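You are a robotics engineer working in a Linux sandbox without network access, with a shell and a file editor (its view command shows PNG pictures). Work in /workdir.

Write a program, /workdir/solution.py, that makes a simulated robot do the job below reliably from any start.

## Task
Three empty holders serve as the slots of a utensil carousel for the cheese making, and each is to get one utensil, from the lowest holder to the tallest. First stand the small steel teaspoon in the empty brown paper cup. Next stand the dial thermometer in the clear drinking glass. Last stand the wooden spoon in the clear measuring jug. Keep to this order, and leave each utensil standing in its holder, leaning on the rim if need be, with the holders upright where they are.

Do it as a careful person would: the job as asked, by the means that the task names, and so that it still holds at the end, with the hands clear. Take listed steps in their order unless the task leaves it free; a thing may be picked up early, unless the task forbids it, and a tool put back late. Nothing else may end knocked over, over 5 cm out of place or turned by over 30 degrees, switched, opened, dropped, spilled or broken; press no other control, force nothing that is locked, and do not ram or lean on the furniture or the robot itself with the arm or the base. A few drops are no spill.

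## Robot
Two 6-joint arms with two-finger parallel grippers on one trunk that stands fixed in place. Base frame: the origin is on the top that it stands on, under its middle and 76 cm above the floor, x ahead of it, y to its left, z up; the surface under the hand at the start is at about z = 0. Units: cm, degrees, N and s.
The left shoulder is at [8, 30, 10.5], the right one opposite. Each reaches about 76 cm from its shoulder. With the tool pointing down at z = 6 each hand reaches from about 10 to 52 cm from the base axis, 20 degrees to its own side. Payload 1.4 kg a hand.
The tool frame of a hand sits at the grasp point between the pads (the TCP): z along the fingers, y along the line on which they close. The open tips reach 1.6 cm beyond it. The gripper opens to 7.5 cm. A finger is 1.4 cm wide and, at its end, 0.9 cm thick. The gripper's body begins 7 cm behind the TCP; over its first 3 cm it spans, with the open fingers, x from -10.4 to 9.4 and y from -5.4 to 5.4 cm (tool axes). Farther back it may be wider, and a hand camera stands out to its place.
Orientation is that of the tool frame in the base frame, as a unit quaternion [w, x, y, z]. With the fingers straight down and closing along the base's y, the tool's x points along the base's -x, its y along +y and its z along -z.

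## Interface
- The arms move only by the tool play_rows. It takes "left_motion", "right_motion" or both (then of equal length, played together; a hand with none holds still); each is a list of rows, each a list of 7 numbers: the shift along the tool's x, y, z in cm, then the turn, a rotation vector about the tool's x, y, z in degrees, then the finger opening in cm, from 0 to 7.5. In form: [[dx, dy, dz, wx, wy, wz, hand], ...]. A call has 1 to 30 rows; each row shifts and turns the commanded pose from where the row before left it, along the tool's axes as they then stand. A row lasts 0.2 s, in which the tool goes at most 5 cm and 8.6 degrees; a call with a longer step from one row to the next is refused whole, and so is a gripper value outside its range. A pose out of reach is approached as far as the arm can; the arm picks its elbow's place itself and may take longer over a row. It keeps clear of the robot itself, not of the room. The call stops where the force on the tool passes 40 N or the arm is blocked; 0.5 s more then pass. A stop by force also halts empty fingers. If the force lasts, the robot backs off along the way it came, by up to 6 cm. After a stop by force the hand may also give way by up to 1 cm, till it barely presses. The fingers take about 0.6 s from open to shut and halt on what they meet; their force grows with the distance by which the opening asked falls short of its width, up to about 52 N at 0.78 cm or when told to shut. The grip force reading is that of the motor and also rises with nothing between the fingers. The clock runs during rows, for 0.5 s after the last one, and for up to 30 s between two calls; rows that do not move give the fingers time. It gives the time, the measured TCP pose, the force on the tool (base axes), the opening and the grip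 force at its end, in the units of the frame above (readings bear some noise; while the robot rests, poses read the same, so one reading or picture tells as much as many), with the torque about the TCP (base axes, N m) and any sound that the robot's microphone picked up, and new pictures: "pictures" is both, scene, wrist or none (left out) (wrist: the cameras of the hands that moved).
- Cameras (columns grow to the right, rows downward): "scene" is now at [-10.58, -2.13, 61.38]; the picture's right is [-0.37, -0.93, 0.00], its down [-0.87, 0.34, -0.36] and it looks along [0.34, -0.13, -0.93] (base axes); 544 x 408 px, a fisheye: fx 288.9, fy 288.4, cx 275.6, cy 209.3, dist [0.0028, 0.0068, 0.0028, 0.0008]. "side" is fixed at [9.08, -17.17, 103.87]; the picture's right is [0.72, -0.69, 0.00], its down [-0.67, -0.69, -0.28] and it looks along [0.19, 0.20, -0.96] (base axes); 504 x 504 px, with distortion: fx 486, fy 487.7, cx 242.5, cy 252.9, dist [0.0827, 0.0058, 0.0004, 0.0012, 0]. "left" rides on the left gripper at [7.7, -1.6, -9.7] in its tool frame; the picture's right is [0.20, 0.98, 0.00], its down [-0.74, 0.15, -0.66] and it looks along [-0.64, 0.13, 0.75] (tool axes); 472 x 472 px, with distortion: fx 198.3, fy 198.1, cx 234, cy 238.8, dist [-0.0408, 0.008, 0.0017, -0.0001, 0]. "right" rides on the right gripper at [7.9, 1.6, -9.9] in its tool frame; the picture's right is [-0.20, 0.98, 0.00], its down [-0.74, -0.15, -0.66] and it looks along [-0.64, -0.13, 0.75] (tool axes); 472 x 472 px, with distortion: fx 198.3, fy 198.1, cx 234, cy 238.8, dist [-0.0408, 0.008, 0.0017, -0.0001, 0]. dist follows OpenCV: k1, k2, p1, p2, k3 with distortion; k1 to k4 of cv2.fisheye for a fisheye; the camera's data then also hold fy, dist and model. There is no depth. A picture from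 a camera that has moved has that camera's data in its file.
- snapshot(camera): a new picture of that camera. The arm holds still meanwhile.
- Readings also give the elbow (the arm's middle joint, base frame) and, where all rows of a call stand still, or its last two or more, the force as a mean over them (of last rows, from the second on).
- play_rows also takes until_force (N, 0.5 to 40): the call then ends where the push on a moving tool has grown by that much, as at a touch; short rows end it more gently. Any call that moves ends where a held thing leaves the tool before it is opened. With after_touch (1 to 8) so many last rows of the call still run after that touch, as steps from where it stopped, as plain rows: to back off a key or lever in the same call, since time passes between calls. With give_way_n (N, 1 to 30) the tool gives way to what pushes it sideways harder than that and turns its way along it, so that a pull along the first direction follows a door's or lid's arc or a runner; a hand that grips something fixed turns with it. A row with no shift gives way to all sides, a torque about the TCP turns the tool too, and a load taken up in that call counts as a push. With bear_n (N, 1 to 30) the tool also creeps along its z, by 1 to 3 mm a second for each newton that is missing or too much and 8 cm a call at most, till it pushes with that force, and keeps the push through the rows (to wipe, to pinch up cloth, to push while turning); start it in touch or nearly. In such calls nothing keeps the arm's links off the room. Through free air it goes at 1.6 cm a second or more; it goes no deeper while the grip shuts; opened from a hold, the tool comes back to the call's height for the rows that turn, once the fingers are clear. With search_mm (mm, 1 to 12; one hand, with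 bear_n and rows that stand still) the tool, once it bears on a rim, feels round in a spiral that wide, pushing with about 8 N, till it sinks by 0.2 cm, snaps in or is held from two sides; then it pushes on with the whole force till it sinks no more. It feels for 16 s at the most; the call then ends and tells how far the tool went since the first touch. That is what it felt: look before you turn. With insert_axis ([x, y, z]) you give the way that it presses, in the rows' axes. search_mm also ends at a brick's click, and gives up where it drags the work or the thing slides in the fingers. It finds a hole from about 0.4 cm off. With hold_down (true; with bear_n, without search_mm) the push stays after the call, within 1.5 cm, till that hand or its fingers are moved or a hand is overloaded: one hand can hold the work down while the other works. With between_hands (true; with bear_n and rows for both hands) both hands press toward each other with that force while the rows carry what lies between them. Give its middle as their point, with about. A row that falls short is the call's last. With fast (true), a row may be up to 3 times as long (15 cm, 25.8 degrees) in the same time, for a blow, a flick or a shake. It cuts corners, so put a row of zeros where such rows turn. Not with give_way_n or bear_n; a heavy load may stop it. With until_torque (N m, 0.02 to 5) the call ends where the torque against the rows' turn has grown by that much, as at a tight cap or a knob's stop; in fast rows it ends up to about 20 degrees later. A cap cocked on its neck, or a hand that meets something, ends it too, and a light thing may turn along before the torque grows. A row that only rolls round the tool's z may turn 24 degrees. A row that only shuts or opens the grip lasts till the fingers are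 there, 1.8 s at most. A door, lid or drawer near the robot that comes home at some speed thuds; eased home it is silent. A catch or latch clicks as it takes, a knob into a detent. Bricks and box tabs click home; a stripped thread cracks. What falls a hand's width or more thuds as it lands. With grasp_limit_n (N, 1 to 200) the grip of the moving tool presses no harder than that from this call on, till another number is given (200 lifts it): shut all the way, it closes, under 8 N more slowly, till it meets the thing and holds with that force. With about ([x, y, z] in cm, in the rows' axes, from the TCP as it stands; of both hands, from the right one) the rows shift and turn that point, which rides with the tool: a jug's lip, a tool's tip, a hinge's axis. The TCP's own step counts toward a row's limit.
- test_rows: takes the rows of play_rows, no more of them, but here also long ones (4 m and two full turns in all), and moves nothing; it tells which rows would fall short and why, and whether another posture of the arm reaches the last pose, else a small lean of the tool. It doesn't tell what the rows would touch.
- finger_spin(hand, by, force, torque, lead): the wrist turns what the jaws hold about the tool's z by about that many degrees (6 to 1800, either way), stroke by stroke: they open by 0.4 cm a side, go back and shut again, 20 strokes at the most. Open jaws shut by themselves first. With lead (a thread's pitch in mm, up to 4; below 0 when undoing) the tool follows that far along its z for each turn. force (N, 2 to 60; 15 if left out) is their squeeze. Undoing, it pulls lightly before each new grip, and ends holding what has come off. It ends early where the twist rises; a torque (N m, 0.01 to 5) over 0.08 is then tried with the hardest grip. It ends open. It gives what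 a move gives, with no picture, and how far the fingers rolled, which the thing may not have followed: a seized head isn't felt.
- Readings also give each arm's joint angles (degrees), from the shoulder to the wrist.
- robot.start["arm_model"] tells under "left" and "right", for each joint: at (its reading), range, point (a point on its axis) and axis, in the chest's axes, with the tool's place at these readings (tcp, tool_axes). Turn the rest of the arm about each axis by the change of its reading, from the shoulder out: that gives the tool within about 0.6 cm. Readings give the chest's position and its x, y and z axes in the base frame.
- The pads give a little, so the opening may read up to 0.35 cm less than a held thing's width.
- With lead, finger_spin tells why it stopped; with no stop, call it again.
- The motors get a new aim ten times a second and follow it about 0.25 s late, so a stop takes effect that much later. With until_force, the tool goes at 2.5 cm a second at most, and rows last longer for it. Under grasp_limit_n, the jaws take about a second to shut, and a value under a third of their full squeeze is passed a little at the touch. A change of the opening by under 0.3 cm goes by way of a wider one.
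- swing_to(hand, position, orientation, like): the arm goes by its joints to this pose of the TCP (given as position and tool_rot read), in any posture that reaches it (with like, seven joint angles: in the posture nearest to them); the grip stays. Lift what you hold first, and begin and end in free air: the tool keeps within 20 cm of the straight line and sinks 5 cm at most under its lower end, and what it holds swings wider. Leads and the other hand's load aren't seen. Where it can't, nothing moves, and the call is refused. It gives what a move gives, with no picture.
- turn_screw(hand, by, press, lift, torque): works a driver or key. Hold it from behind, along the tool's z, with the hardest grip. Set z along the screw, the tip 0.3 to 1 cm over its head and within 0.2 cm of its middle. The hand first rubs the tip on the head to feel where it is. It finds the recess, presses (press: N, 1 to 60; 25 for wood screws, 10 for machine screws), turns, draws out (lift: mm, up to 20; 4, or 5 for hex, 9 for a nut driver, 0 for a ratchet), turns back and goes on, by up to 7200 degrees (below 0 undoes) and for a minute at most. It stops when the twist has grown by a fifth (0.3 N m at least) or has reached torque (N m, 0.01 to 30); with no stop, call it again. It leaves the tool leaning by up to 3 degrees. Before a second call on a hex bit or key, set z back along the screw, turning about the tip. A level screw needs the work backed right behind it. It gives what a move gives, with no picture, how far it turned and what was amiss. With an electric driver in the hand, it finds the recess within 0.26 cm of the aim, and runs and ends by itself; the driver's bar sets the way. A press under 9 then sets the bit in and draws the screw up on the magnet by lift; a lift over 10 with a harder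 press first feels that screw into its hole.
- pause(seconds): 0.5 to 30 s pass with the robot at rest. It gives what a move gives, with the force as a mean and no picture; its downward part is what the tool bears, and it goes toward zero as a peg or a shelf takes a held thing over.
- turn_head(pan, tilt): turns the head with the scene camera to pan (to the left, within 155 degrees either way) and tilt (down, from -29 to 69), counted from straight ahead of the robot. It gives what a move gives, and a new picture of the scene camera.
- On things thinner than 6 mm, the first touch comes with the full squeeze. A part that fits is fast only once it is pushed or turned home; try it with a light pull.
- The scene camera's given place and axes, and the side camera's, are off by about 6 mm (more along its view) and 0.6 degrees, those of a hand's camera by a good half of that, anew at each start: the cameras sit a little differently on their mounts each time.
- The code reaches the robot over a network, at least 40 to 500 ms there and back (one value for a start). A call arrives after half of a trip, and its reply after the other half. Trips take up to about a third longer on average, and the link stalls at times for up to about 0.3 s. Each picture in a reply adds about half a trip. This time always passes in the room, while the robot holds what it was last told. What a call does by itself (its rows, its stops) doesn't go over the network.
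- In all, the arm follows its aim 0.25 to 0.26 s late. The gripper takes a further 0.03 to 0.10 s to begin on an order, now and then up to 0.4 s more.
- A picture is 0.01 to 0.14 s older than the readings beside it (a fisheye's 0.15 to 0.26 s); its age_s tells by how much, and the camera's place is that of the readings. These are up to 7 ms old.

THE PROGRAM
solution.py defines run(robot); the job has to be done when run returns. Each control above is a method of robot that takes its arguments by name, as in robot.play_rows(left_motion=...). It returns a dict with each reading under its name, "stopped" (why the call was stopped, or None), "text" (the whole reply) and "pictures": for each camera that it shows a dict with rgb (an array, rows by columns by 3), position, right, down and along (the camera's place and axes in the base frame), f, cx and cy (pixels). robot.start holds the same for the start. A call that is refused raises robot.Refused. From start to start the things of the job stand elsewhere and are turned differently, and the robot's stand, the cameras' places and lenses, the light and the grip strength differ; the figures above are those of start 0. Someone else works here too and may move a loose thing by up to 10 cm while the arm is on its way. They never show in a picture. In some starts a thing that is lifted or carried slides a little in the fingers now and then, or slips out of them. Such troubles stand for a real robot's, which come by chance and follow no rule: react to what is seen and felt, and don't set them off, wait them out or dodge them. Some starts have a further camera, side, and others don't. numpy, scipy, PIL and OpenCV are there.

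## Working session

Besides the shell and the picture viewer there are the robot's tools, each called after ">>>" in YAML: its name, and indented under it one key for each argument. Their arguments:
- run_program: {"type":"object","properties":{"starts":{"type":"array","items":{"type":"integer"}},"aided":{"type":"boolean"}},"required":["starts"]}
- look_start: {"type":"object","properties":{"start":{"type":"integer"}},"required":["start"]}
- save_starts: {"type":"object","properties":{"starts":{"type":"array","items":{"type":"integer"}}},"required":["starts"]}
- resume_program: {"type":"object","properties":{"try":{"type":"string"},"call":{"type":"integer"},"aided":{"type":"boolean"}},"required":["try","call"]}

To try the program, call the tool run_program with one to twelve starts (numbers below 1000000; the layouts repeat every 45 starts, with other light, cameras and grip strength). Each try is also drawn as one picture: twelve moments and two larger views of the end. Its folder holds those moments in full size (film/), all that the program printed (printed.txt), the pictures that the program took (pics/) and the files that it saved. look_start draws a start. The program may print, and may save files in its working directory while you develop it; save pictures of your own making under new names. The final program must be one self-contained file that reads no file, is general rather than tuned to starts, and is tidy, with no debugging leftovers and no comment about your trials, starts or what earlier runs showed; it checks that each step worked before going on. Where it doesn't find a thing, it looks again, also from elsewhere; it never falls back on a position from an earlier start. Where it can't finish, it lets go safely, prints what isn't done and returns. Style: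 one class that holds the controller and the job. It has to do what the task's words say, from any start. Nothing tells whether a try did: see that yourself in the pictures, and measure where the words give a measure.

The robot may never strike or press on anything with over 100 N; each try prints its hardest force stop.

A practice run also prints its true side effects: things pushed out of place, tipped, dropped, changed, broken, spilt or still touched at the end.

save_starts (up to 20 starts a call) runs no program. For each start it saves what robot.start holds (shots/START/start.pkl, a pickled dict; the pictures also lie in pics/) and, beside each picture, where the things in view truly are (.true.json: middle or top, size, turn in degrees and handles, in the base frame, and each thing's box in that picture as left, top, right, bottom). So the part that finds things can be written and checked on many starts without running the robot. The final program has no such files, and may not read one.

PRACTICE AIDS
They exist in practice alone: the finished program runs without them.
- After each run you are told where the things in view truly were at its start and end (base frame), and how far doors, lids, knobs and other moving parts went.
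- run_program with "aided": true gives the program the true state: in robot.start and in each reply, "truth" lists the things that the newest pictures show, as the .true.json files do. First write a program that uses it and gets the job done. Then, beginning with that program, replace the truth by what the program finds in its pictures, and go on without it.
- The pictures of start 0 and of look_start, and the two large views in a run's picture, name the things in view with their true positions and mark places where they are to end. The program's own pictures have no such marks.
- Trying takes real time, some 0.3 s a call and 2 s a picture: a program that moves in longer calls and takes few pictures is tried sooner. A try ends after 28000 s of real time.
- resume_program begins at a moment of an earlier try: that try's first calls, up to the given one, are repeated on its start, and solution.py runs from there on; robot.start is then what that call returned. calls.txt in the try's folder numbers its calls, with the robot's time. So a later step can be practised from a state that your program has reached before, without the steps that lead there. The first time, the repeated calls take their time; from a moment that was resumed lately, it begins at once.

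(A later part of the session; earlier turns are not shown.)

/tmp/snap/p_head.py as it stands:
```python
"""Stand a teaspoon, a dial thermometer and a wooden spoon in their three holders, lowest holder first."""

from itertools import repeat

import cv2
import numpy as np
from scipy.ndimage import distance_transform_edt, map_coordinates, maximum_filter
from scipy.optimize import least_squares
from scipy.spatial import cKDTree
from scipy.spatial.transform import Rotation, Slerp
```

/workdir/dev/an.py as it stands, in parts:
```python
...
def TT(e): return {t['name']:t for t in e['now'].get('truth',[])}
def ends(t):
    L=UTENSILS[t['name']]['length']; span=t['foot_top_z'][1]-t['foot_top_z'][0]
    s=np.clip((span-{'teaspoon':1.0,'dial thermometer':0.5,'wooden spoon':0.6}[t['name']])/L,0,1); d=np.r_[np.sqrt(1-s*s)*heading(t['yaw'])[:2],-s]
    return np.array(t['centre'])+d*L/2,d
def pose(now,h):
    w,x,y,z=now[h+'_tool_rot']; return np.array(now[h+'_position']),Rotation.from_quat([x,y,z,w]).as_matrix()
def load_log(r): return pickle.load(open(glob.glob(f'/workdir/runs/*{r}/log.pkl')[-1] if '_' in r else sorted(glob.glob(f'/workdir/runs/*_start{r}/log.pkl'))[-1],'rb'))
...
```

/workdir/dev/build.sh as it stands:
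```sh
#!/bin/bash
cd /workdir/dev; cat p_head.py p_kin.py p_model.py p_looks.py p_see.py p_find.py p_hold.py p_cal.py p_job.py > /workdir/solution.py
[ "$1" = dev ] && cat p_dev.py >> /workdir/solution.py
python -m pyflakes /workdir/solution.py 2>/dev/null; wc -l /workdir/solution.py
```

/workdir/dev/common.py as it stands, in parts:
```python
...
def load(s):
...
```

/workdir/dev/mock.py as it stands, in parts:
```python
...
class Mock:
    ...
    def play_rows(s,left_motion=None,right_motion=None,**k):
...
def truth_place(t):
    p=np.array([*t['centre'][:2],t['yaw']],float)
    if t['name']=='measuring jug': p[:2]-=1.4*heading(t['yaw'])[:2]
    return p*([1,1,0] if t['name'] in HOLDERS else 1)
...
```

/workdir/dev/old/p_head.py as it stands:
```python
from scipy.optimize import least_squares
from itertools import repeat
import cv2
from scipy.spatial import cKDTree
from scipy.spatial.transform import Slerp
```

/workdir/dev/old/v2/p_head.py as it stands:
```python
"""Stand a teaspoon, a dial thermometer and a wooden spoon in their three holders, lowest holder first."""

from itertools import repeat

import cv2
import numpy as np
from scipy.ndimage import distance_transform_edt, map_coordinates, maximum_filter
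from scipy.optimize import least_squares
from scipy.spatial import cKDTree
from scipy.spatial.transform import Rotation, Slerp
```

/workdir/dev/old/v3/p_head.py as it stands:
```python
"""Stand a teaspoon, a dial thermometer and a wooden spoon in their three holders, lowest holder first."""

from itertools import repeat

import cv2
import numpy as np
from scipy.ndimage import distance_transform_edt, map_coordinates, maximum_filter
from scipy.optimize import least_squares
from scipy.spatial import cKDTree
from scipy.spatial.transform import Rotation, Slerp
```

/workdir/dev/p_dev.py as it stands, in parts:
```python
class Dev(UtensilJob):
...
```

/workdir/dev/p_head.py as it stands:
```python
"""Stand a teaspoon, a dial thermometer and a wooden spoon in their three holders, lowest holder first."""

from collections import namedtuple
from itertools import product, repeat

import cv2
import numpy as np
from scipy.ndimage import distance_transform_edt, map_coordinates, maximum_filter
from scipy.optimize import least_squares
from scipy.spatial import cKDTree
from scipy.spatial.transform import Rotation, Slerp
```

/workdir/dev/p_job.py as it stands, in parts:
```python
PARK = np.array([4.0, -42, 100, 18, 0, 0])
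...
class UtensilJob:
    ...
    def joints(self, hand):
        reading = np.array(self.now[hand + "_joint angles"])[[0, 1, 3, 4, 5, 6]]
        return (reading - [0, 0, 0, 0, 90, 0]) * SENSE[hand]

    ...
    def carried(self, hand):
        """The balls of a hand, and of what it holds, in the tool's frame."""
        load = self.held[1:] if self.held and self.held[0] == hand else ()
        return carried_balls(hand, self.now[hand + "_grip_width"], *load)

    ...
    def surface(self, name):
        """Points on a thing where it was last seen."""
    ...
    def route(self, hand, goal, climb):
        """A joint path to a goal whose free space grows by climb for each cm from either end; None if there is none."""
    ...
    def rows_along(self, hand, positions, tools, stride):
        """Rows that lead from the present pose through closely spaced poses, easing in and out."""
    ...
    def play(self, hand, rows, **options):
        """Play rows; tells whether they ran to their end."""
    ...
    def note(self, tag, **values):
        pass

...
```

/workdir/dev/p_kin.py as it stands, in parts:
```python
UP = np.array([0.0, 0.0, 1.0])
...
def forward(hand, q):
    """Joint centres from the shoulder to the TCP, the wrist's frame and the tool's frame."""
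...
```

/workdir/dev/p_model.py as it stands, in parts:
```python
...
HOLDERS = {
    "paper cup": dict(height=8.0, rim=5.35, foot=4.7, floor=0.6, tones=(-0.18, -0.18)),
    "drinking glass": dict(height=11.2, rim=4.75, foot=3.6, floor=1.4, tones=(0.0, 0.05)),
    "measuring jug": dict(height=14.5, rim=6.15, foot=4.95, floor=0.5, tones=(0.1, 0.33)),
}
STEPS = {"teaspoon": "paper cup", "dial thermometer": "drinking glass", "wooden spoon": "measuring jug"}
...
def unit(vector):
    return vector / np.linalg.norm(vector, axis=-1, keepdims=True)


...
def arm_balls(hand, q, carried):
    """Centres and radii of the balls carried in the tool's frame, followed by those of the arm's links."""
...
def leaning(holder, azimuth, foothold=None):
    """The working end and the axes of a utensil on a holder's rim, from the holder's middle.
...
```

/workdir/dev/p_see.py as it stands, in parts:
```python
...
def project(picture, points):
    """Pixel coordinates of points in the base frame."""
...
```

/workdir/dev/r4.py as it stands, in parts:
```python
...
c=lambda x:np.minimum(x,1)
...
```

```bash
cd /workdir/dev; python an3.py 123 130 132 122 124 | cut -c1-330
```

```text
== 123
 25s c1.7 GRIP r teas w0.66 z-0.2 i0.0 S3.0[-0.9,0]e0.4 S2.8[-0.1,-0]e0.5 IN-0.0 ST7.3
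 84s c3.7 GRIP r dial w0.23 z0.2 i0.6 S11.8[-0.7,-1]e0.9 IN-0.3 ST-0.7
 180s c0.6 GRIP l wood w1.03 z0.7 i0.1 S17.2[-0.1,1]e1.2 IN0.0 ST16.9 {'come': 0.36, 'pick': 0.07, 'aim': 0.07, 'set_': 0.09}
== 130
 24s c0.1 GRIP l teas w0.6 z0.6 MISS0.6 ST-0.0
 62s c0.1 GRIP l teas w0.62 z0.6 MISS1.1 ST-0.0
 100s c2.2
 129s c6.5 GRIP r teas w0.57 z0.3 ST-0.0
 183s c3.8 GRIP r teas w0.83 z-0.1 ST-0.0
 225s c3.9 GRIP r teas w0.85 z-0.0 ST-0.0
 280s c3.8 GRIP r teas w0.82 z-0.1 ST-0.0
 336s c2.5
 370s c4.2 GRIP r teas w0.59 z0.2 ST-0.0
 427s c4.2 GRIP r teas w0.52 z0.2 ST-0.0
 482s c4.2 GRIP r teas w0.54 z0.2 ST-0.0
 538s c4.2 GRIP r teas w0.52 z0.2 ST-0.0
 593s c4.2 GRIP r teas w0.56 z0.3 MISS0.3 ST-0.0
 640s c4.2 GRIP r teas w0.49 z0.2 ST-0.0
 696s c4.2 GRIP r teas w0.54 z0.3 MISS2.2 ST-0.0
 737s c4.3 GRIP r teas w0.57 z0.2 MISS0.4 ST-0.0
 778s c4.4 GRIP r teas w0.54 z0.0 ST-0.0
 832s c4.2 GRIP r teas w0.53 z0.3 MISS0.2 ST-0.0
 874s c4.2 GRIP r teas w0.56 z0.2 ST-0.0
 929s c4.2 GRIP r teas w0.54 z0.3 ST-0.0 {'come': 0.31, 'pick': 0.08}
== 132 f5:dri0.62 f15:dri0.65 f16:mea0.74
 29s c0.4 GRIP l teas w0.43 z0.0 i0.2 S4.9[1.2,-4]e0.2 S4.6[0.4,0]e0.3 IN-0.1 f66:dri0.66 ST6.0
 88s c2.1 GRIP l dial w0.25 z0.4 i1.7 S8.3[0.5,-5]e1.0 S10.5[-0.1,1]e0.7 S11.0[-0.0,1]e0.8 ALARM110:aim,meas0.47 f115:dri0.65 f116:mea0.74 OFF117:woo i0.7 S10.2[-0.2,1]e0.8 ALARM124:aim,meas0.46 IN-0.1 f138:dri0.67 f139:mea0.73 ST2.2
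 179s c1.5 GRIP l wood w1.06 z0.6 i1.3 S4.6[0.0,-3]e4.7 ALARM170:aim,meas1.59 f175:dri0.65 f176:mea0.71 f179:mea0.63 f182:mea0.69 f187:mea0.74 i1.1 S10.7[-1.3,-20]e5.6 i2.2 S5.4[-7.2,17]e4.5 ALARM205:aim,meas0.94 f210:dri0.62 f211:mea0.74 i2.2 S5.9[-5.9,20]e3.2 i1.7 S10.5[-0.7,-25]e5.5 iinf f249:dri0.64 f250:mea0.75 ST0.1
 305s c2.6 ALARM257:come,wood1.56 f260:dri0.64 f261:mea0.75
 326s c2.3 ALARM267:come,wood1.61 LU0.53 GRIP l wood w1.1 z0.7 i0.4 S8.8[-2.8,-3]e1.0 i1.3 S4.5[0.5,6]e1.5 S3.7[0.1,2]e1.6 IN0.2 f317:dri0.62 f318:mea0.71 ST12.7 {'come': 1.61, 'pick': 0.23, 'aim': 1.59, 'set_': 0.11}
== 122
 26s c0.9 GRIP l teas w0.7 z0.9 i0.0 S4.3[-0.9,5]e1.0 S2.8[-2.0,-7]e1.3 S2.9[0.0,1]e1.2 IN-0.0 ST6.8
 85s c6.1 GRIP l dial w0.24 z-0.2 ST-0.9
 142s c0.6 GRIP l dial w0.22 z0.2 i0.4 S11.4[-1.9,-2]e0.4 S12.5[-0.9,-1]e1.1 ALARM156:aim,meas0.55 i0.7 S11.2[0.2,7]e1.0 S10.9[-0.0,1]e0.6 S10.1[-0.3,-0]e0.8 IN-0.0 ST8.5
 223s c1.0 GRIP l wood w1.0 z-0.2 i0.4 S14.4[-0.1,1]e0.5 IN0.1 ST19.0 {'come': 0.38, 'pick': 0.13, 'aim': 0.55, 'set_': 0.1}
== 124
 25s c4.1 GRIP l teas w0.71 z0.6 i2.1 S2.7[-0.5,6]e1.4 IN0.1 ST6.5
 83s c4.2 GRIP r dial w0.0 z0.9
 119s c4.8 GRIP l dial w0.21 z0.2 ST-1.1
 179s c0.7 GRIP l dial w0.19 z0.2 i0.6 S9.4[-0.8,2]e0.6 S11.4[-0.4,-0]e0.6 IN0.2 ST14.2
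 238s c0.7 GRIP l wood w0.98 z0.1 i0.4 S16.0[-0.1,-2]e0.5 IN0.0 ST14.1 {'come': 0.26, 'pick': 0.09, 'aim': 0.16, 'set_': 0.15}
```

View /workdir/runs/024_start123/film.png

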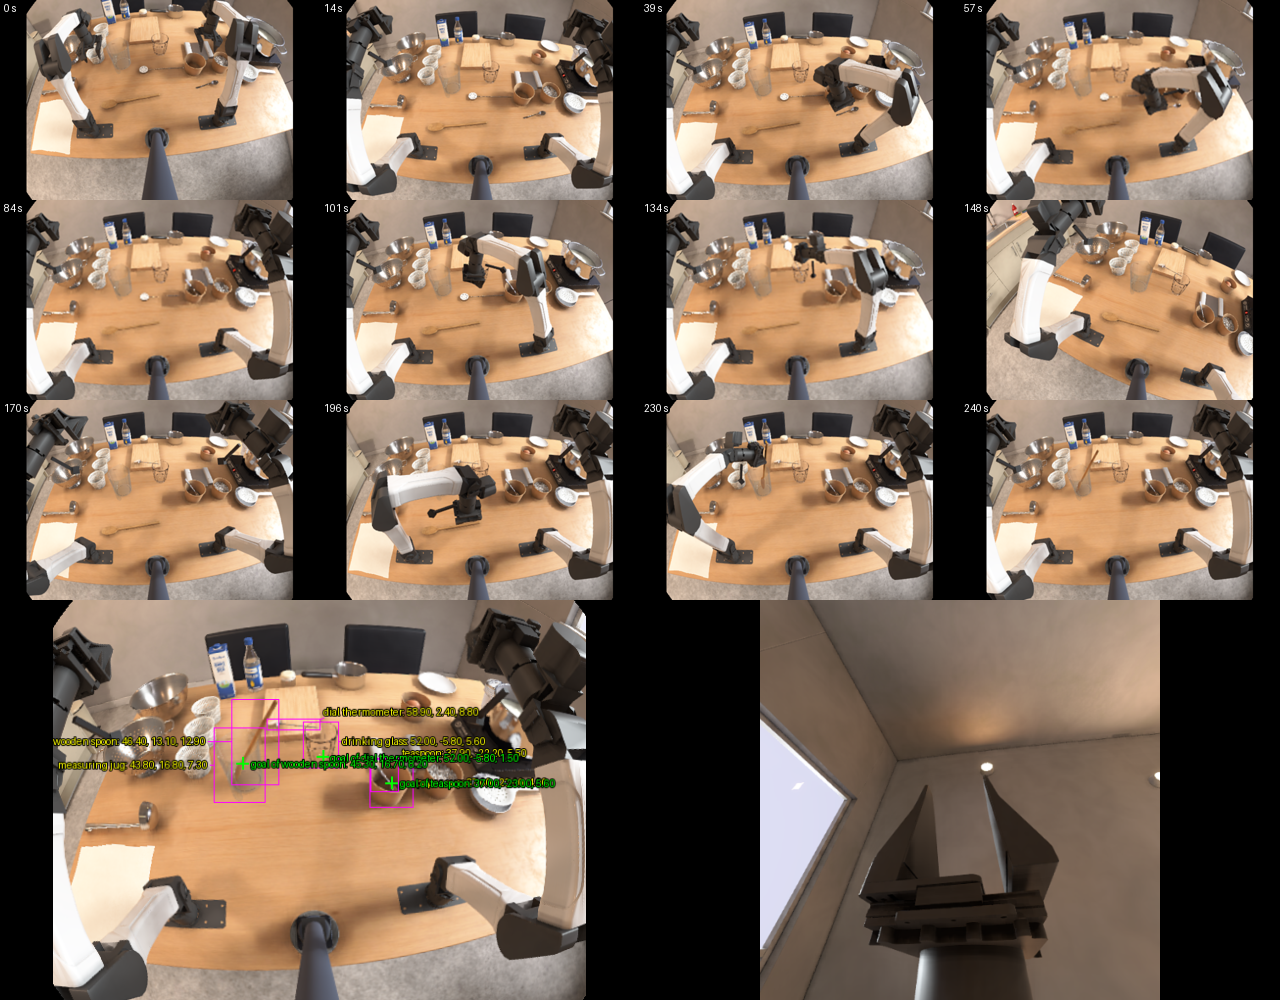

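```bash
cd /workdir/dev; cat > d1.py <<'E'
from an import *
name=sys.argv[1] if len(sys.argv)>1 else 'dial thermometer'; H=STEPS[name]; S=HOLDERS[H]
for f in sorted(sum((glob.glob(f'/workdir/runs/{p}*/log.pkl') for p in sys.argv[2:] or ['017','02']),[])):
    L=pickle.load(open(f,'rb')); T={}
    for i,e in enumerate(L):
        T=dict(T,**TT(e))
        if e['tag']=='inside' and e['name']==name:
            k=next(k for k in range(i,len(L)) if L[k]['tag']=='look'); t=TT(L[k]); T=dict(T,**t)
            st=[x for x in L[i:i+25] if x['tag']=='standing']; h,n,g=e['held']
            fin=TT(st[0]).get(name) if st else None
            if name not in t: print(f[-20:-8],'hidden', fin and fin['centre'][2]); continue
            tip,d=ends(t[name]); c=np.array([*truth_place(T[H])[:2],0]); u=unit(d*[1,1,0]); v=np.cross(UP,u)
            rim=tip-d*(S['height']-tip[2])/-d[2]; p,R=pose(e['now'],h)
            print(f[-20:-8],h[0],'grip %.1f'%-g[0][0],'lean %.0f/%.0f'%(np.degrees(np.arccos(-d[2])),np.degrees(np.arccos(-e['axes'][2,0]))),'tip a%.1f l%.1f z%.1f'%((tip-c)@u,(tip-c)@v,tip[2]),'rim a%.1f l%.1f'%((rim-c)@u,(rim-c)@v),'yz %.2f'%R[2,1],'zz %.2f'%R[2,2],'dz %.1f'%(p-e['target'])[2],'end',fin and fin['centre'][2])
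E
python d1.py
```

```text
017_start101 r grip 17.9 lean 28/30 tip a1.7 l0.4 z1.6 rim a-3.3 l0.4 yz 0.18 zz -0.48 dz 0.1 end 11.1
017_start102 l grip 15.5 lean 16/30 tip a-1.1 l0.9 z0.3 rim a-4.1 l0.9 yz -0.47 zz -0.35 dz 0.2 end 11.2
017_start103 r grip 17.0 lean 24/33 tip a0.5 l-0.2 z0.5 rim a-4.4 l-0.2 yz 0.41 zz -0.35 dz 0.4 end 11.1
017_start104 l grip 18.5 lean 23/33 tip a1.7 l0.1 z0.4 rim a-2.8 l0.1 yz -0.40 zz -0.64 dz 0.2 end 11.1
017_start105 r grip 17.5 lean 21/30 tip a-0.3 l-0.1 z0.7 rim a-4.4 l-0.1 yz 0.38 zz -0.36 dz 0.0 end 11.0
021_start106 l grip 16.3 lean 19/33 tip a0.3 l-0.5 z1.4 rim a-3.2 l-0.5 yz -0.38 zz -0.38 dz 0.2 end 11.0
021_start107 l grip 17.3 lean 24/33 tip a1.7 l0.2 z0.9 rim a-3.0 l0.2 yz -0.34 zz -0.52 dz -0.0 end 11.1
021_start108 l grip 17.9 lean 21/30 tip a0.2 l-0.4 z1.5 rim a-3.7 l-0.4 yz -0.37 zz -0.28 dz 0.4 end 11.1
021_start109 r grip 17.3 lean 30/30 tip a2.3 l0.3 z1.7 rim a-3.1 l0.3 yz -0.01 zz -0.48 dz -0.0 end 11.2
021_start111 r grip 17.3 lean 30/30 tip a2.2 l0.6 z1.7 rim a-3.3 l0.6 yz -0.02 zz -0.51 dz 0.0 end 11.2
021_start113 r grip 17.4 lean 27/30 tip a2.3 l0.3 z2.1 rim a-2.3 l0.3 yz 0.03 zz -0.47 dz 0.3 end 11.2
022_start100 r grip 17.0 lean 23/33 tip a0.1 l0.2 z0.4 rim a-4.4 l0.2 yz 0.53 zz -0.01 dz 0.0 end 11.1
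022_start112 r grip 17.1 lean 27/30 tip a2.3 l0.1 z1.4 rim a-2.6 l0.1 yz 0.16 zz -0.50 dz -0.1 end 11.1
022_start114 l grip 16.3 lean 15/30 tip a-1.4 l1.1 z0.6 rim a-4.2 l1.1 yz -0.50 zz -0.24 dz -0.0 end 11.9
022_start115 r grip 17.6 lean 28/33 tip a1.9 l0.6 z1.3 rim a-3.3 l0.6 yz 0.20 zz -0.50 dz 0.0 end 11.1
022_start116 l grip 13.9 lean 28/30 tip a2.0 l0.6 z2.8 rim a-2.5 l0.6 yz 0.01 zz -0.37 dz -0.1 end 11.1
022_start118 r grip 15.5 lean 21/33 tip a-0.0 l-0.9 z0.4 rim a-4.3 l-0.9 yz 0.52 zz 0.02 dz 0.5 end 11.1
022_start119 r grip 16.6 lean 30/30 tip a0.3 l0.2 z4.1 rim a-3.8 l0.2 yz 0.01 zz -0.32 dz 0.2 end 11.2
022_start120 l grip 14.1 lean 30/30 tip a2.2 l-0.1 z2.2 rim a-3.0 l-0.1 yz 0.02 zz -0.34 dz -0.0 end 11.2
024_start117 r grip 17.0 lean 30/30 tip a2.7 l-0.1 z2.7 rim a-2.2 l-0.1 yz 0.21 zz -0.43 dz 0.7 end 11.1
024_start121 l grip 15.3 lean 21/33 tip a1.3 l-0.6 z0.8 rim a-2.8 l-0.6 yz 0.36 zz -0.08 dz -0.1 end 11.1
024_start122 l grip 19.3 lean 21/30 tip a0.8 l0.2 z1.4 rim a-3.1 l0.2 yz 0.47 zz -0.27 dz -0.0 end 11.1
024_start123 r grip 14.5 lean 31/30 tip a1.8 l0.7 z1.7 rim a-3.9 l0.7 yz 0.01 zz -0.33 dz -0.3 end 8.8
024_start124 l grip 18.5 lean 26/30 tip a0.8 l-0.4 z1.9 rim a-3.8 l-0.4 yz -0.40 zz -0.33 dz 0.2 end 11.2
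024_start125 r grip 14.0 lean 27/30 tip a2.1 l0.3 z1.7 rim a-2.8 l0.3 yz 0.02 zz -0.28 dz 0.0 end 11.1
024_start126 r grip 15.8 lean 21/33 tip a0.7 l0.6 z0.4 rim a-3.4 l0.6 yz 0.52 zz 0.01 dz -0.2 end 11.1
024_start127 r grip 15.6 lean 24/33 tip a0.9 l0.1 z0.8 rim a-3.7 l0.1 yz 0.50 zz -0.02 dz -0.0 end 11.1
024_start128 r grip 18.0 lean 21/33 tip a1.0 l-0.2 z1.2 rim a-2.9 l-0.2 yz -0.40 zz -0.70 dz 0.0 end 11.1
024_start129 r grip 16.8 lean 34/33 tip a3.1 l0.1 z2.9 rim a-2.5 l0.1 yz 0.01 zz -0.56 dz 0.2 end 11.1
024_start132 l grip 17.4 lean 22/30 tip a1.8 l-0.8 z1.0 rim a-2.4 l-0.8 yz -0.46 zz -0.55 dz -0.1 end 11.1
```

```bash
cd /workdir/dev; awk '$0 ~ /1[2-4][0-9]\.[0-9]/' /workdir/runs/024_start123/calls.txt | cut -c1-150 | head -24; python an.py 123 120 150 | cut -c1-250; cat x4.py | head -40; ls /workdir/runs/024_start123/film /workdir/runs/024_start123/pics | head -30 | tr '\n' ' '
```

```text
50 120.6 s play_rows
51 125.1 s play_rows
52 126.1 s play_rows
53 128.5 s play_rows
54 131.5 s play_rows
55 133.5 s play_rows
56 134.5 s play_rows
57 136.1 s play_rows
58 137.3 s play_rows
59 138.9 s play_rows
60 142.5 s play_rows
61 143.5 s play_rows
62 147.5 s turn_head
63 148.7 s play_rows
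 s0.3/1 i0.6
93 126 aim w0.22 tiperr [ 0.5 -0.6  1. ] SLIP 11.8 [-0.7 -0.2 -0.3 -0.9 -0.6] sh0.06,0.03,0.03 s0.5/1 s0.3/1 T0.3/1 IN d[ 0.1  0.1 -0.3]
104 134 set_in w0.22 tiperr [-0.4 -0.8  0.4] sh0.09 s0.2/1
107 144 clear_ pap 0.86(0.1) dri 1.09(0.1) mea 0.96(0.1) STAND -0.7 az-11/-139.0 z[2.8, 14.8] woo 1.05(0.5) dia 0.15
114 149 other_ dia 0.27


def run(robot):
    import pickle
    job = Dev(robot); job.begin(); job.survey(); name = "teaspoon"
    try:
        for force in (8, 14, 22, 8, 14, 22):
            UTENSILS[name]["squeeze"] = force
            job.misses = []
            option, place = job.choose(name); hand = option.hand; n = len(job.log)
            taken = job.pick_up(name, option)
            if job.held:
                job.park(hand)
            if job.held:
                job.look(hand); job.lay_down(np.array([22.0, 0, 90 if hand == "left" else -90]))
            ws = [(e["w"], round(e["g"])) for e in job.log[n:] if e["tag"] == "carry"]
            print(force, hand[0], "d%.0f" % -option.grip[0][0], [w for i, w in enumerate(ws) if i == 0 or abs(w[0] - ws[i - 1][0]) > 0.04], [(e["now"][hand + "_grip_width"], e["now"][hand + "_grip_force"]) for e in job.log[n:] if e["tag"] == "gripped"])
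            job.survey(name if taken else None)
    finally:
        pickle.dump(job.log, open("log.pkl", "wb"))
/workdir/runs/024_start123/film: 00_0s.png 01_14s.png 02_39s.png 03_57s.png 04_84s.png 05_101s.png 06_134s.png 07_148s.png 08_170s.png 09_196s.png 10_230s.png 11_240s.png  /workdir/runs/024_start123/pics: 000_left.json 000_left.png 000_right.json 000_right.png 000_scene.json 000_scene.png 000_side.json 000_side.png 007_scene.json 007_scene.png 008_scene.json 008_scene.png 009_scene.json 009_scene.png 010_scene.json 
```

```bash
cd /workdir/dev; cat > /workdir/solution.py <<'E'
import numpy as np, pickle
def run(robot):
    log=[]
    def go(rows):
        r=robot.play_rows(right_motion=rows,pictures="both"); log.append({k:v for k,v in r.items() if k!="text"})
        t=[t for t in r.get("truth",[]) if t["name"] in ("dial thermometer",)]
        print(r["clock"],r["right_grip_width"],[(x["centre"],x["yaw"],x["foot_top_z"]) for x in t])
    go([[0,0,0,0,0,0,0]])
    go([[0,0,0,0,0,0,1.8]]); go([[0,0,0,0,0,0,1.8]]); go([[0,0,0,0,0,0,4.5]])
    pickle.dump(log,open("log.pkl","wb"))
E
```

```text
(no output)
```

>>> resume_program:
  try: "024_start123"
  call: 56
  aided: true

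```text
start 123: the program ran to its end; ended at 138 s after 4 calls; force stops 0; side effects: none; picture: runs/025_start123/film.png
truly, at the start (base frame, cm): teaspoon middle [26.2, -28.9, 0.7], turned -78.0 degrees; paper cup middle [37.0, -23.0, 4.0], turned -90.0 degrees; dial thermometer middle [38.5, -5.4, 0.6], turned -90.0 degrees; drinking glass middle [52.0, -5.8, 5.6], turned 139.0 degrees; wooden spoon middle [20.6, 11.6, 0.8], turned 97.0 degrees; measuring jug middle [43.8, 16.8, 7.3], turned 175.0 degrees; paper cup of salt middle [38.1, -39.7, 4.0], turned 10.0 degrees; ricotta basket middle [52.0, 33.5, 3.6], turned -90.0 degrees; dough scraper middle [51.1, -28.2, 0.9], turned -93.0 degrees; dough scraper middle [52.7, -32.4, 0.6], turned 90.0 degrees; ladle middle [31.5, 57.0, 4.4], turned -88.0 degrees; ricotta basket middle [65.0, 34.0, 3.6], turned -73.0 degrees; hob plus button middle [45.6, -57.7, 3.8], slid to -0.0 (shut 0.0, open 0.2); steel dish middle [32.7, -56.5, 1.6], turned -90.0 degrees; hob minus button middle [49.6, -57.7, 3.8], slid to -0.0 (shut 0.0, open 0.2); colander middle [57.0, 55.0, 6.3], turned -70.0 degrees
truly, at the end (base frame, cm): teaspoon middle [38.2, -22.0, 5.7], turned -139.0 degrees; paper cup middle [37.0, -23.0, 4.0], turned -90.0 degrees; dial thermometer middle [55.4, -3.0, 11.8], turned -136.0 degrees; drinking glass middle [52.0, -5.8, 5.6], turned 139.0 degrees; wooden spoon middle [20.6, 11.6, 0.8], turned 97.0 degrees; measuring jug middle [43.8, 16.8, 7.3], turned 175.0 degrees; wooden board middle [76.0, 3.0, 1.5], turned -90.0 degrees; dough scraper middle [51.1, -28.2, 0.9], turned -93.0 degrees; dough scraper middle [52.7, -32.4, 0.6], turned 90.0 degrees; ricotta basket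 middle [52.0, 33.5, 3.6], turned -90.0 degrees; ricotta basket middle [65.0, 34.0, 3.6], turned -73.0 degrees; paper cup of salt middle [38.1, -39.7, 4.0], turned 10.0 degrees; dial middle [98.0, 4.0, 4.8], turned to 0.0 degrees (shut 0.0, open 355.0); paper cup of eggs middle [73.3, -42.8, 3.7], turned -70.0 degrees; kitchen timer middle [98.0, 4.0, 1.7], turned -102.0 degrees
truly, parts that move: hob plus button slides from 0 (shut) to 2 (open) mm: -0 at the start, -0 to -0 on the way, -0 at the end; hob minus button slides from 0 (shut) to 2 (open) mm: -0 at the start, -0 to -0 on the way, -0 at the end; dial turns from 0 (shut) to 355 (open) degrees: 0 at the start, 0 to 0 on the way, 0 at the end
133.8 0.23 [([55.5, -3.0, 12.3], -132.0, [1.5, 23.0])]
135.3 1.8 [([55.4, -3.0, 11.8], -136.0, [2.0, 21.6])]
136.6 1.8 [([55.4, -3.0, 11.8], -136.0, [2.0, 21.6])]
138.1 4.49 [([55.4, -3.0, 11.8], -136.0, [2.0, 21.6])]
```

```bash
cd /workdir/dev; cat > /workdir/solution.py <<'E'
import numpy as np, pickle
def run(robot):
    log=[]
    for k in range(2):
        r=robot.play_rows(right_motion=[[0,0,0,0,0,0,4.5]]*3,pictures="both"); log.append({k:v for k,v in r.items() if k!="text"})
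        t=[t for t in r.get("truth",[]) if t["name"] in ("dial thermometer",)]
        print(r["clock"],r["right_grip_width"],r["right_position"],[(x["centre"],x["yaw"],x["foot_top_z"]) for x in t])
    pickle.dump(log,open("log.pkl","wb"))
E
```

```text
(no output)
```

>>> resume_program:
  try: "024_start123"
  call: 59
  aided: true

```text
start 123: the program ran to its end; ended at 141 s after 2 calls; force stops 0; side effects: none; picture: runs/026_start123/film.png
truly, at the start (base frame, cm): teaspoon middle [26.2, -28.9, 0.7], turned -78.0 degrees; paper cup middle [37.0, -23.0, 4.0], turned -90.0 degrees; dial thermometer middle [38.5, -5.4, 0.6], turned -90.0 degrees; drinking glass middle [52.0, -5.8, 5.6], turned 139.0 degrees; wooden spoon middle [20.6, 11.6, 0.8], turned 97.0 degrees; measuring jug middle [43.8, 16.8, 7.3], turned 175.0 degrees; paper cup of salt middle [38.1, -39.7, 4.0], turned 10.0 degrees; ricotta basket middle [52.0, 33.5, 3.6], turned -90.0 degrees; dough scraper middle [51.1, -28.2, 0.9], turned -93.0 degrees; dough scraper middle [52.7, -32.4, 0.6], turned 90.0 degrees; ladle middle [31.5, 57.0, 4.4], turned -88.0 degrees; ricotta basket middle [65.0, 34.0, 3.6], turned -73.0 degrees; hob plus button middle [45.6, -57.7, 3.8], slid to -0.0 (shut 0.0, open 0.2); steel dish middle [32.7, -56.5, 1.6], turned -90.0 degrees; hob minus button middle [49.6, -57.7, 3.8], slid to -0.0 (shut 0.0, open 0.2); colander middle [57.0, 55.0, 6.3], turned -70.0 degrees
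truly, at the end (base frame, cm): teaspoon middle [38.2, -22.0, 5.7], turned -139.0 degrees; paper cup middle [37.0, -23.0, 4.0], turned -90.0 degrees; dial thermometer middle [55.4, -3.0, 11.8], turned -136.0 degrees; drinking glass middle [52.0, -5.8, 5.6], turned 139.0 degrees; wooden spoon middle [20.6, 11.6, 0.8], turned 97.0 degrees; measuring jug middle [43.8, 16.8, 7.3], turned 175.0 degrees; dough scraper middle [51.1, -28.2, 0.9], turned -93.0 degrees; wooden board middle [76.0, 3.0, 1.5], turned -90.0 degrees; dough scraper middle [52.7, -32.4, 0.6], turned 90.0 degrees; paper cup of salt middle [38.1, -39.7, 4.0], turned 10.0 degrees; ricotta basket middle [52.0, 33.5, 3.6], turned -90.0 degrees; ricotta basket middle [65.0, 34.0, 3.6], turned -73.0 degrees; paper cup of eggs middle [73.3, -42.8, 3.7], turned -70.0 degrees
truly, parts that move: hob plus button slides from 0 (shut) to 2 (open) mm: -0 at the start, -0 to -0 on the way, -0 at the end; hob minus button slides from 0 (shut) to 2 (open) mm: -0 at the start, -0 to -0 on the way, -0 at the end; dial turns from 0 (shut) to 355 (open) degrees: 0 at the start, 0 to 0 on the way, 0 at the end
138.4 4.53 [52.24, -5.99, 17.24] [([55.4, -3.0, 11.8], -136.0, [2.0, 21.6])]
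140.1 4.53 [52.24, -6.0, 17.24] [([55.4, -3.0, 11.8], -136.0, [2.0, 21.6])]
```

```bash
cd /workdir/dev; cat > d2.py <<'E'
from an import *
A=pickle.load(open('/workdir/runs/025_start123/log.pkl','rb')); B=pickle.load(open('/workdir/runs/026_start123/log.pkl','rb'))
ims=[];w=[]
for r in (A[0],A[3],B[1]):
    p=r['pictures']['scene']; c=np.int32(project(p,np.array([54,-4,14.]))); ims.append(cv2.resize(p['rgb'][max(c[1]-70,0):max(c[1]-70,0)+130,c[0]-65:c[0]+65],(472,472),interpolation=cv2.INTER_CUBIC)); w.append(r['pictures']['right']['rgb'])
    print(r['right_position'],pose(r,'right')[1].round(2).tolist(),joints(r,'right'))
cv2.imwrite('/tmp/v9.png',np.vstack([np.hstack(ims),np.hstack(w)])[...,::-1])
E
python d2.py
```

```text
[54.57, -3.19, 14.86] [[-0.23, -0.74, 0.64], [-0.23, 0.68, 0.7], [-0.94, 0.01, -0.33]] [ 22.6  20.9 101.4 -11.2 -23.6  -7.9]
[54.66, -3.07, 14.97] [[-0.22, -0.74, 0.63], [-0.23, 0.67, 0.7], [-0.95, 0.01, -0.32]] [ 22.6  21.  101.5 -12.1 -23.9  -7.9]
[52.24, -6.0, 17.24] [[-0.21, -0.74, 0.64], [-0.22, 0.68, 0.7], [-0.95, 0.01, -0.31]] [ 20.1  12.6 107.6  -9.9 -26.   -8.8]
```

View /tmp/v9.png

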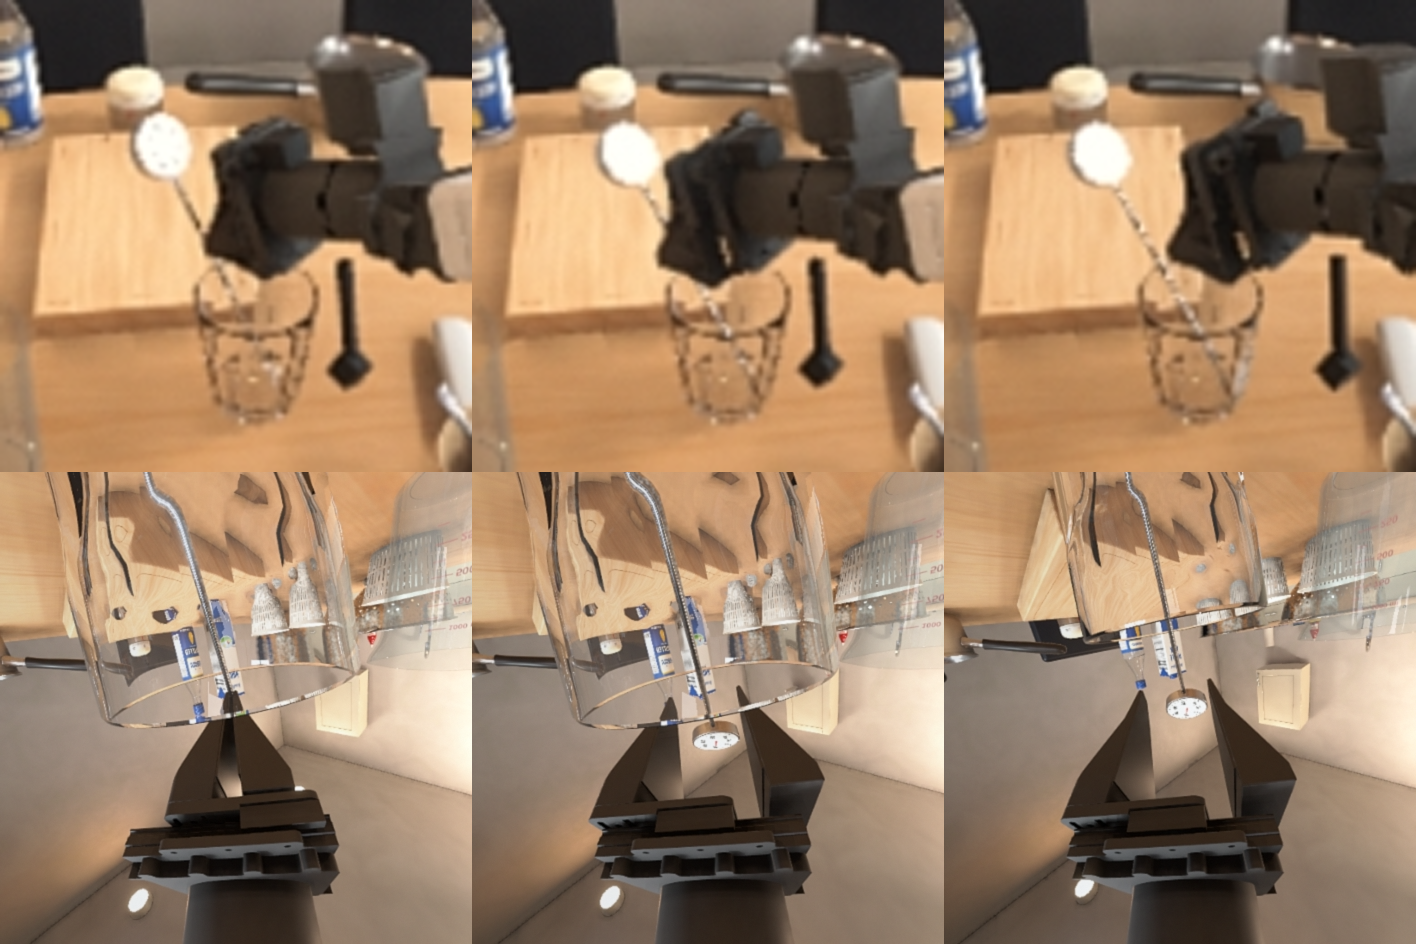

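```bash
cd /workdir/dev; ls /workdir/runs/024_start123/; cat > x5.py <<'E'


def run(robot):
    import pickle
    job = Dev(robot); hand = "right"; job.opening[hand] = 4.5
    job.where = {"paper cup": np.array([37, -23, 0.]), "drinking glass": np.array([52, -5.8, 0]), "measuring jug": np.array([45.2, 16.7, 0])}
    job.standing = {"dial thermometer": leaning("drinking glass", -132)}
    job.clutter = np.full((1, 1, 1), 20.0)
    goal = PARK * [-1, 1, 1, 1, 1, 1]
    path = job.route(hand, goal, 0.2); centres, _, tools = forward(hand, path[1:])
    print(np.round(path[::6]))
    rows = job.rows_along(hand, centres[-1], tools, 4.0)
    for k in range(0, 12, 2):
        job.play(hand, rows[k:k + 2], pictures="both"); job.note("look", pictures=job.now["pictures"])
        T = {t["name"]: t for t in job.now["truth"]}
        c, r = arm_balls(hand, job.joints(hand), job.carried(hand)); g = cKDTree(job.surface("dial thermometer")).query(c)[0] - r
        print(np.round(job.joints(hand)), job.now["right_position"], T.get("dial thermometer", {}).get("centre"), np.argmin(g), g.min().round(1))
    pickle.dump(job.log, open("log.pkl", "wb"))
E
./build.sh dev; cat x5.py >> /workdir/solution.py
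```

```text
calls.txt
film
film.png
log.pkl
pics
printed.txt
solution.py
1323 /workdir/solution.py
```

>>> resume_program:
  try: "024_start123"
  call: 59
  aided: true

```text
start 123: the program ran to its end; ended at 146 s after 6 calls; force stops 0; side effects: none; picture: runs/027_start123/film.png
truly, at the start (base frame, cm): teaspoon middle [26.2, -28.9, 0.7], turned -78.0 degrees; paper cup middle [37.0, -23.0, 4.0], turned -90.0 degrees; dial thermometer middle [38.5, -5.4, 0.6], turned -90.0 degrees; drinking glass middle [52.0, -5.8, 5.6], turned 139.0 degrees; wooden spoon middle [20.6, 11.6, 0.8], turned 97.0 degrees; measuring jug middle [43.8, 16.8, 7.3], turned 175.0 degrees; paper cup of salt middle [38.1, -39.7, 4.0], turned 10.0 degrees; ricotta basket middle [52.0, 33.5, 3.6], turned -90.0 degrees; dough scraper middle [51.1, -28.2, 0.9], turned -93.0 degrees; dough scraper middle [52.7, -32.4, 0.6], turned 90.0 degrees; ladle middle [31.5, 57.0, 4.4], turned -88.0 degrees; ricotta basket middle [65.0, 34.0, 3.6], turned -73.0 degrees; hob plus button middle [45.6, -57.7, 3.8], slid to -0.0 (shut 0.0, open 0.2); steel dish middle [32.7, -56.5, 1.6], turned -90.0 degrees; hob minus button middle [49.6, -57.7, 3.8], slid to -0.0 (shut 0.0, open 0.2); colander middle [57.0, 55.0, 6.3], turned -70.0 degrees
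truly, at the end (base frame, cm): teaspoon middle [38.2, -22.0, 5.7], turned -139.0 degrees; paper cup middle [37.0, -23.0, 4.0], turned -90.0 degrees; dial thermometer middle [55.4, -3.0, 11.8], turned -136.0 degrees; drinking glass middle [52.0, -5.8, 5.6], turned 139.0 degrees; wooden spoon middle [20.6, 11.6, 0.8], turned 97.0 degrees; measuring jug middle [43.8, 16.8, 7.3], turned 175.0 degrees; paper cup of salt middle [38.1, -39.7, 4.0], turned 10.0 degrees
truly, parts that move: hob plus button slides from 0 (shut) to 2 (open) mm: -0 at the start, -0 to -0 on the way, -0 at the end; hob minus button slides from 0 (shut) to 2 (open) mm: -0 at the start, -0 to -0 on the way, -0 at the end; dial turns from 0 (shut) to 355 (open) degrees: 0 at the start, 0 to 0 on the way, 0 at the end
[[ 20.  13. 108. -10. -26.  -9.]
 [ 15.   1. 106.  -4. -20.  -7.]
 [ 10. -11. 104.   2. -15.  -5.]
 [  5. -22. 103.   8.  -9.  -3.]
 [ -1. -34. 101.  14.  -4.  -1.]]
[ 17.   7. 106.  -7. -24.  -8.] [52.68, -9.29, 21.69] [55.4, -3.0, 11.8] 0 9.2
[ 13.  -1. 104.  -1. -21.  -7.] [51.95, -13.89, 28.09] [55.4, -3.0, 11.8] 0 15.6
[  9. -10. 104.   2. -17.  -6.] [49.89, -18.25, 33.61] [55.4, -3.0, 11.8] 0 22.4
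[  6. -18. 103.   6. -13.  -4.] [46.75, -22.48, 38.9] [55.4, -3.0, 11.8] 0 29.6
[  2. -26. 101.  11.  -8.  -3.] [42.61, -26.21, 43.72] [55.4, -3.0, 11.8] 0 36.7
[ -2. -35. 100.  15.  -5.  -1.] [37.08, -29.8, 47.67] [55.4, -3.0, 11.8] 23 43.5
```

```bash
cd /workdir/dev; cat > /workdir/solution.py <<'E'
def run(robot):
    r=robot.start
    print([(x["centre"],x["yaw"],x["foot_top_z"]) for x in r.get("truth",[]) if x["name"]=="dial thermometer"], r["right_position"], r["text"][:300])
    r=robot.play_rows(right_motion=[[0,0,0,0,0,0,4.5]],pictures="scene")
    print([(x["centre"],x["yaw"],x["foot_top_z"]) for x in r.get("truth",[]) if x["name"]=="dial thermometer"], r["right_position"])
E
python - <<'E'
from an import *
L=load_log('024_start123')
for e in L[100:109]:
    print(e['tag'],e['now']['clock'],e['now']['right_position'],joints(e['now'],'right'),e['now']['right_grip_width'],e['now'].get('sound'),TT(e).get('dial thermometer',{}).get('centre'))
print(L[107]['now'].keys())
E
```

```text
carry 133.5 [54.57, -3.16, 14.81] [ 22.6  20.9 101.5 -11.4 -23.6  -7.9] 0.22 None [55.5, -2.9, 12.2]
slide 133.5 [54.57, -3.16, 14.81] [ 22.6  20.9 101.5 -11.4 -23.6  -7.9] 0.22 None [55.5, -2.9, 12.2]
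inside 133.5 [54.57, -3.16, 14.81] [ 22.6  20.9 101.5 -11.4 -23.6  -7.9] 0.22 None [55.5, -2.9, 12.2]
carry 134.5 [54.58, -3.16, 14.79] [ 22.6  21.  101.5 -11.4 -23.6  -7.9] 0.22 None [55.5, -2.9, 12.2]
look 134.5 [54.58, -3.16, 14.79] [ 22.6  21.  101.5 -11.4 -23.6  -7.9] 0.22 None [55.5, -2.9, 12.2]
shifts 134.5 [54.58, -3.16, 14.79] [ 22.6  21.  101.5 -11.4 -23.6  -7.9] 0.22 None [55.5, -2.9, 12.2]
slide 138.9 [52.24, -5.96, 17.2] [ 20.1  12.6 107.6  -9.9 -26.   -8.8] 4.51 None [58.9, 2.4, 8.8]
look 143.5 [32.51, -31.56, 49.87] [ -2.8 -41.4  99.4  18.    0.8  -0.5] 4.51 None [58.9, 2.4, 8.8]
find 143.5 [32.51, -31.56, 49.87] [ -2.8 -41.4  99.4  18.    0.8  -0.5] 4.51 None [58.9, 2.4, 8.8]
dict_keys(['stopped', 'clock', 'left_position', 'left_tool_rot', 'left_contact_force', 'left_mean force', 'left_ft_torque', 'left_grip_width', 'left_grip_force', 'left_joint angles', 'left_elbow', 'right_position', 'right_tool_rot', 'right_contact_force', 'right_mean force', 'right_ft_torque', 'right_grip_width', 'right_grip_force', 'right_joint angles', 'right_elbow', "left joints allow a turn about the tool's z of", 'chest position', 'chest axes', 'head pan, tilt', 'truth'])
```

>>> resume_program:
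  try: "024_start123"
  call: 60
  aided: true

```text
start 123: the program ran to its end; ended at 142 s after 1 calls; force stops 0; side effects: none; picture: runs/028_start123/film.png
truly, at the start (base frame, cm): teaspoon middle [26.2, -28.9, 0.7], turned -78.0 degrees; paper cup middle [37.0, -23.0, 4.0], turned -90.0 degrees; dial thermometer middle [38.5, -5.4, 0.6], turned -90.0 degrees; drinking glass middle [52.0, -5.8, 5.6], turned 139.0 degrees; wooden spoon middle [20.6, 11.6, 0.8], turned 97.0 degrees; measuring jug middle [43.8, 16.8, 7.3], turned 175.0 degrees; paper cup of salt middle [38.1, -39.7, 4.0], turned 10.0 degrees; ricotta basket middle [52.0, 33.5, 3.6], turned -90.0 degrees; dough scraper middle [51.1, -28.2, 0.9], turned -93.0 degrees; dough scraper middle [52.7, -32.4, 0.6], turned 90.0 degrees; ladle middle [31.5, 57.0, 4.4], turned -88.0 degrees; ricotta basket middle [65.0, 34.0, 3.6], turned -73.0 degrees; hob plus button middle [45.6, -57.7, 3.8], slid to -0.0 (shut 0.0, open 0.2); steel dish middle [32.7, -56.5, 1.6], turned -90.0 degrees; hob minus button middle [49.6, -57.7, 3.8], slid to -0.0 (shut 0.0, open 0.2); colander middle [57.0, 55.0, 6.3], turned -70.0 degrees
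truly, at the end (base frame, cm): teaspoon middle [38.2, -22.0, 5.7], turned -139.0 degrees; paper cup middle [37.0, -23.0, 4.0], turned -90.0 degrees; dial thermometer middle [55.4, -3.0, 11.8], turned -136.0 degrees; drinking glass middle [52.0, -5.8, 5.6], turned 139.0 degrees; wooden spoon middle [20.6, 11.6, 0.8], turned 97.0 degrees; measuring jug middle [43.8, 16.8, 7.3], turned 175.0 degrees
truly, parts that move: hob plus button slides from 0 (shut) to 2 (open) mm: -0 at the start, -0 to -0 on the way, -0 at the end; hob minus button slides from 0 (shut) to 2 (open) mm: -0 at the start, -0 to -0 on the way, -0 at the end; dial turns from 0 (shut) to 355 (open) degrees: 0 at the start, 0 to 0 on the way, 0 at the end
[([55.4, -3.0, 11.8], -136.0, [2.0, 21.6])] [32.43, -31.53, 49.93] clock: 140.6
left_position: [32.1, 32.18, 49.52]
left_tool_rot: [0.789, -0.023, 0.613, 0.031]
left_contact_force: [0.5, -0.2, -0.4]
left_ft_torque: [0.0, 0.01, 0.0]
left_grip_width: 7.52
left_grip_force: 0.1
left_joint angles: [-5.3, -42.7, 0.0, 101.1, 17.3, 89.1, 0.1]
left_elbow: [-9.95, 28.48, 29.
[([55.4, -3.0, 11.8], -136.0, [2.0, 21.6])] [32.42, -31.53, 49.94]
```

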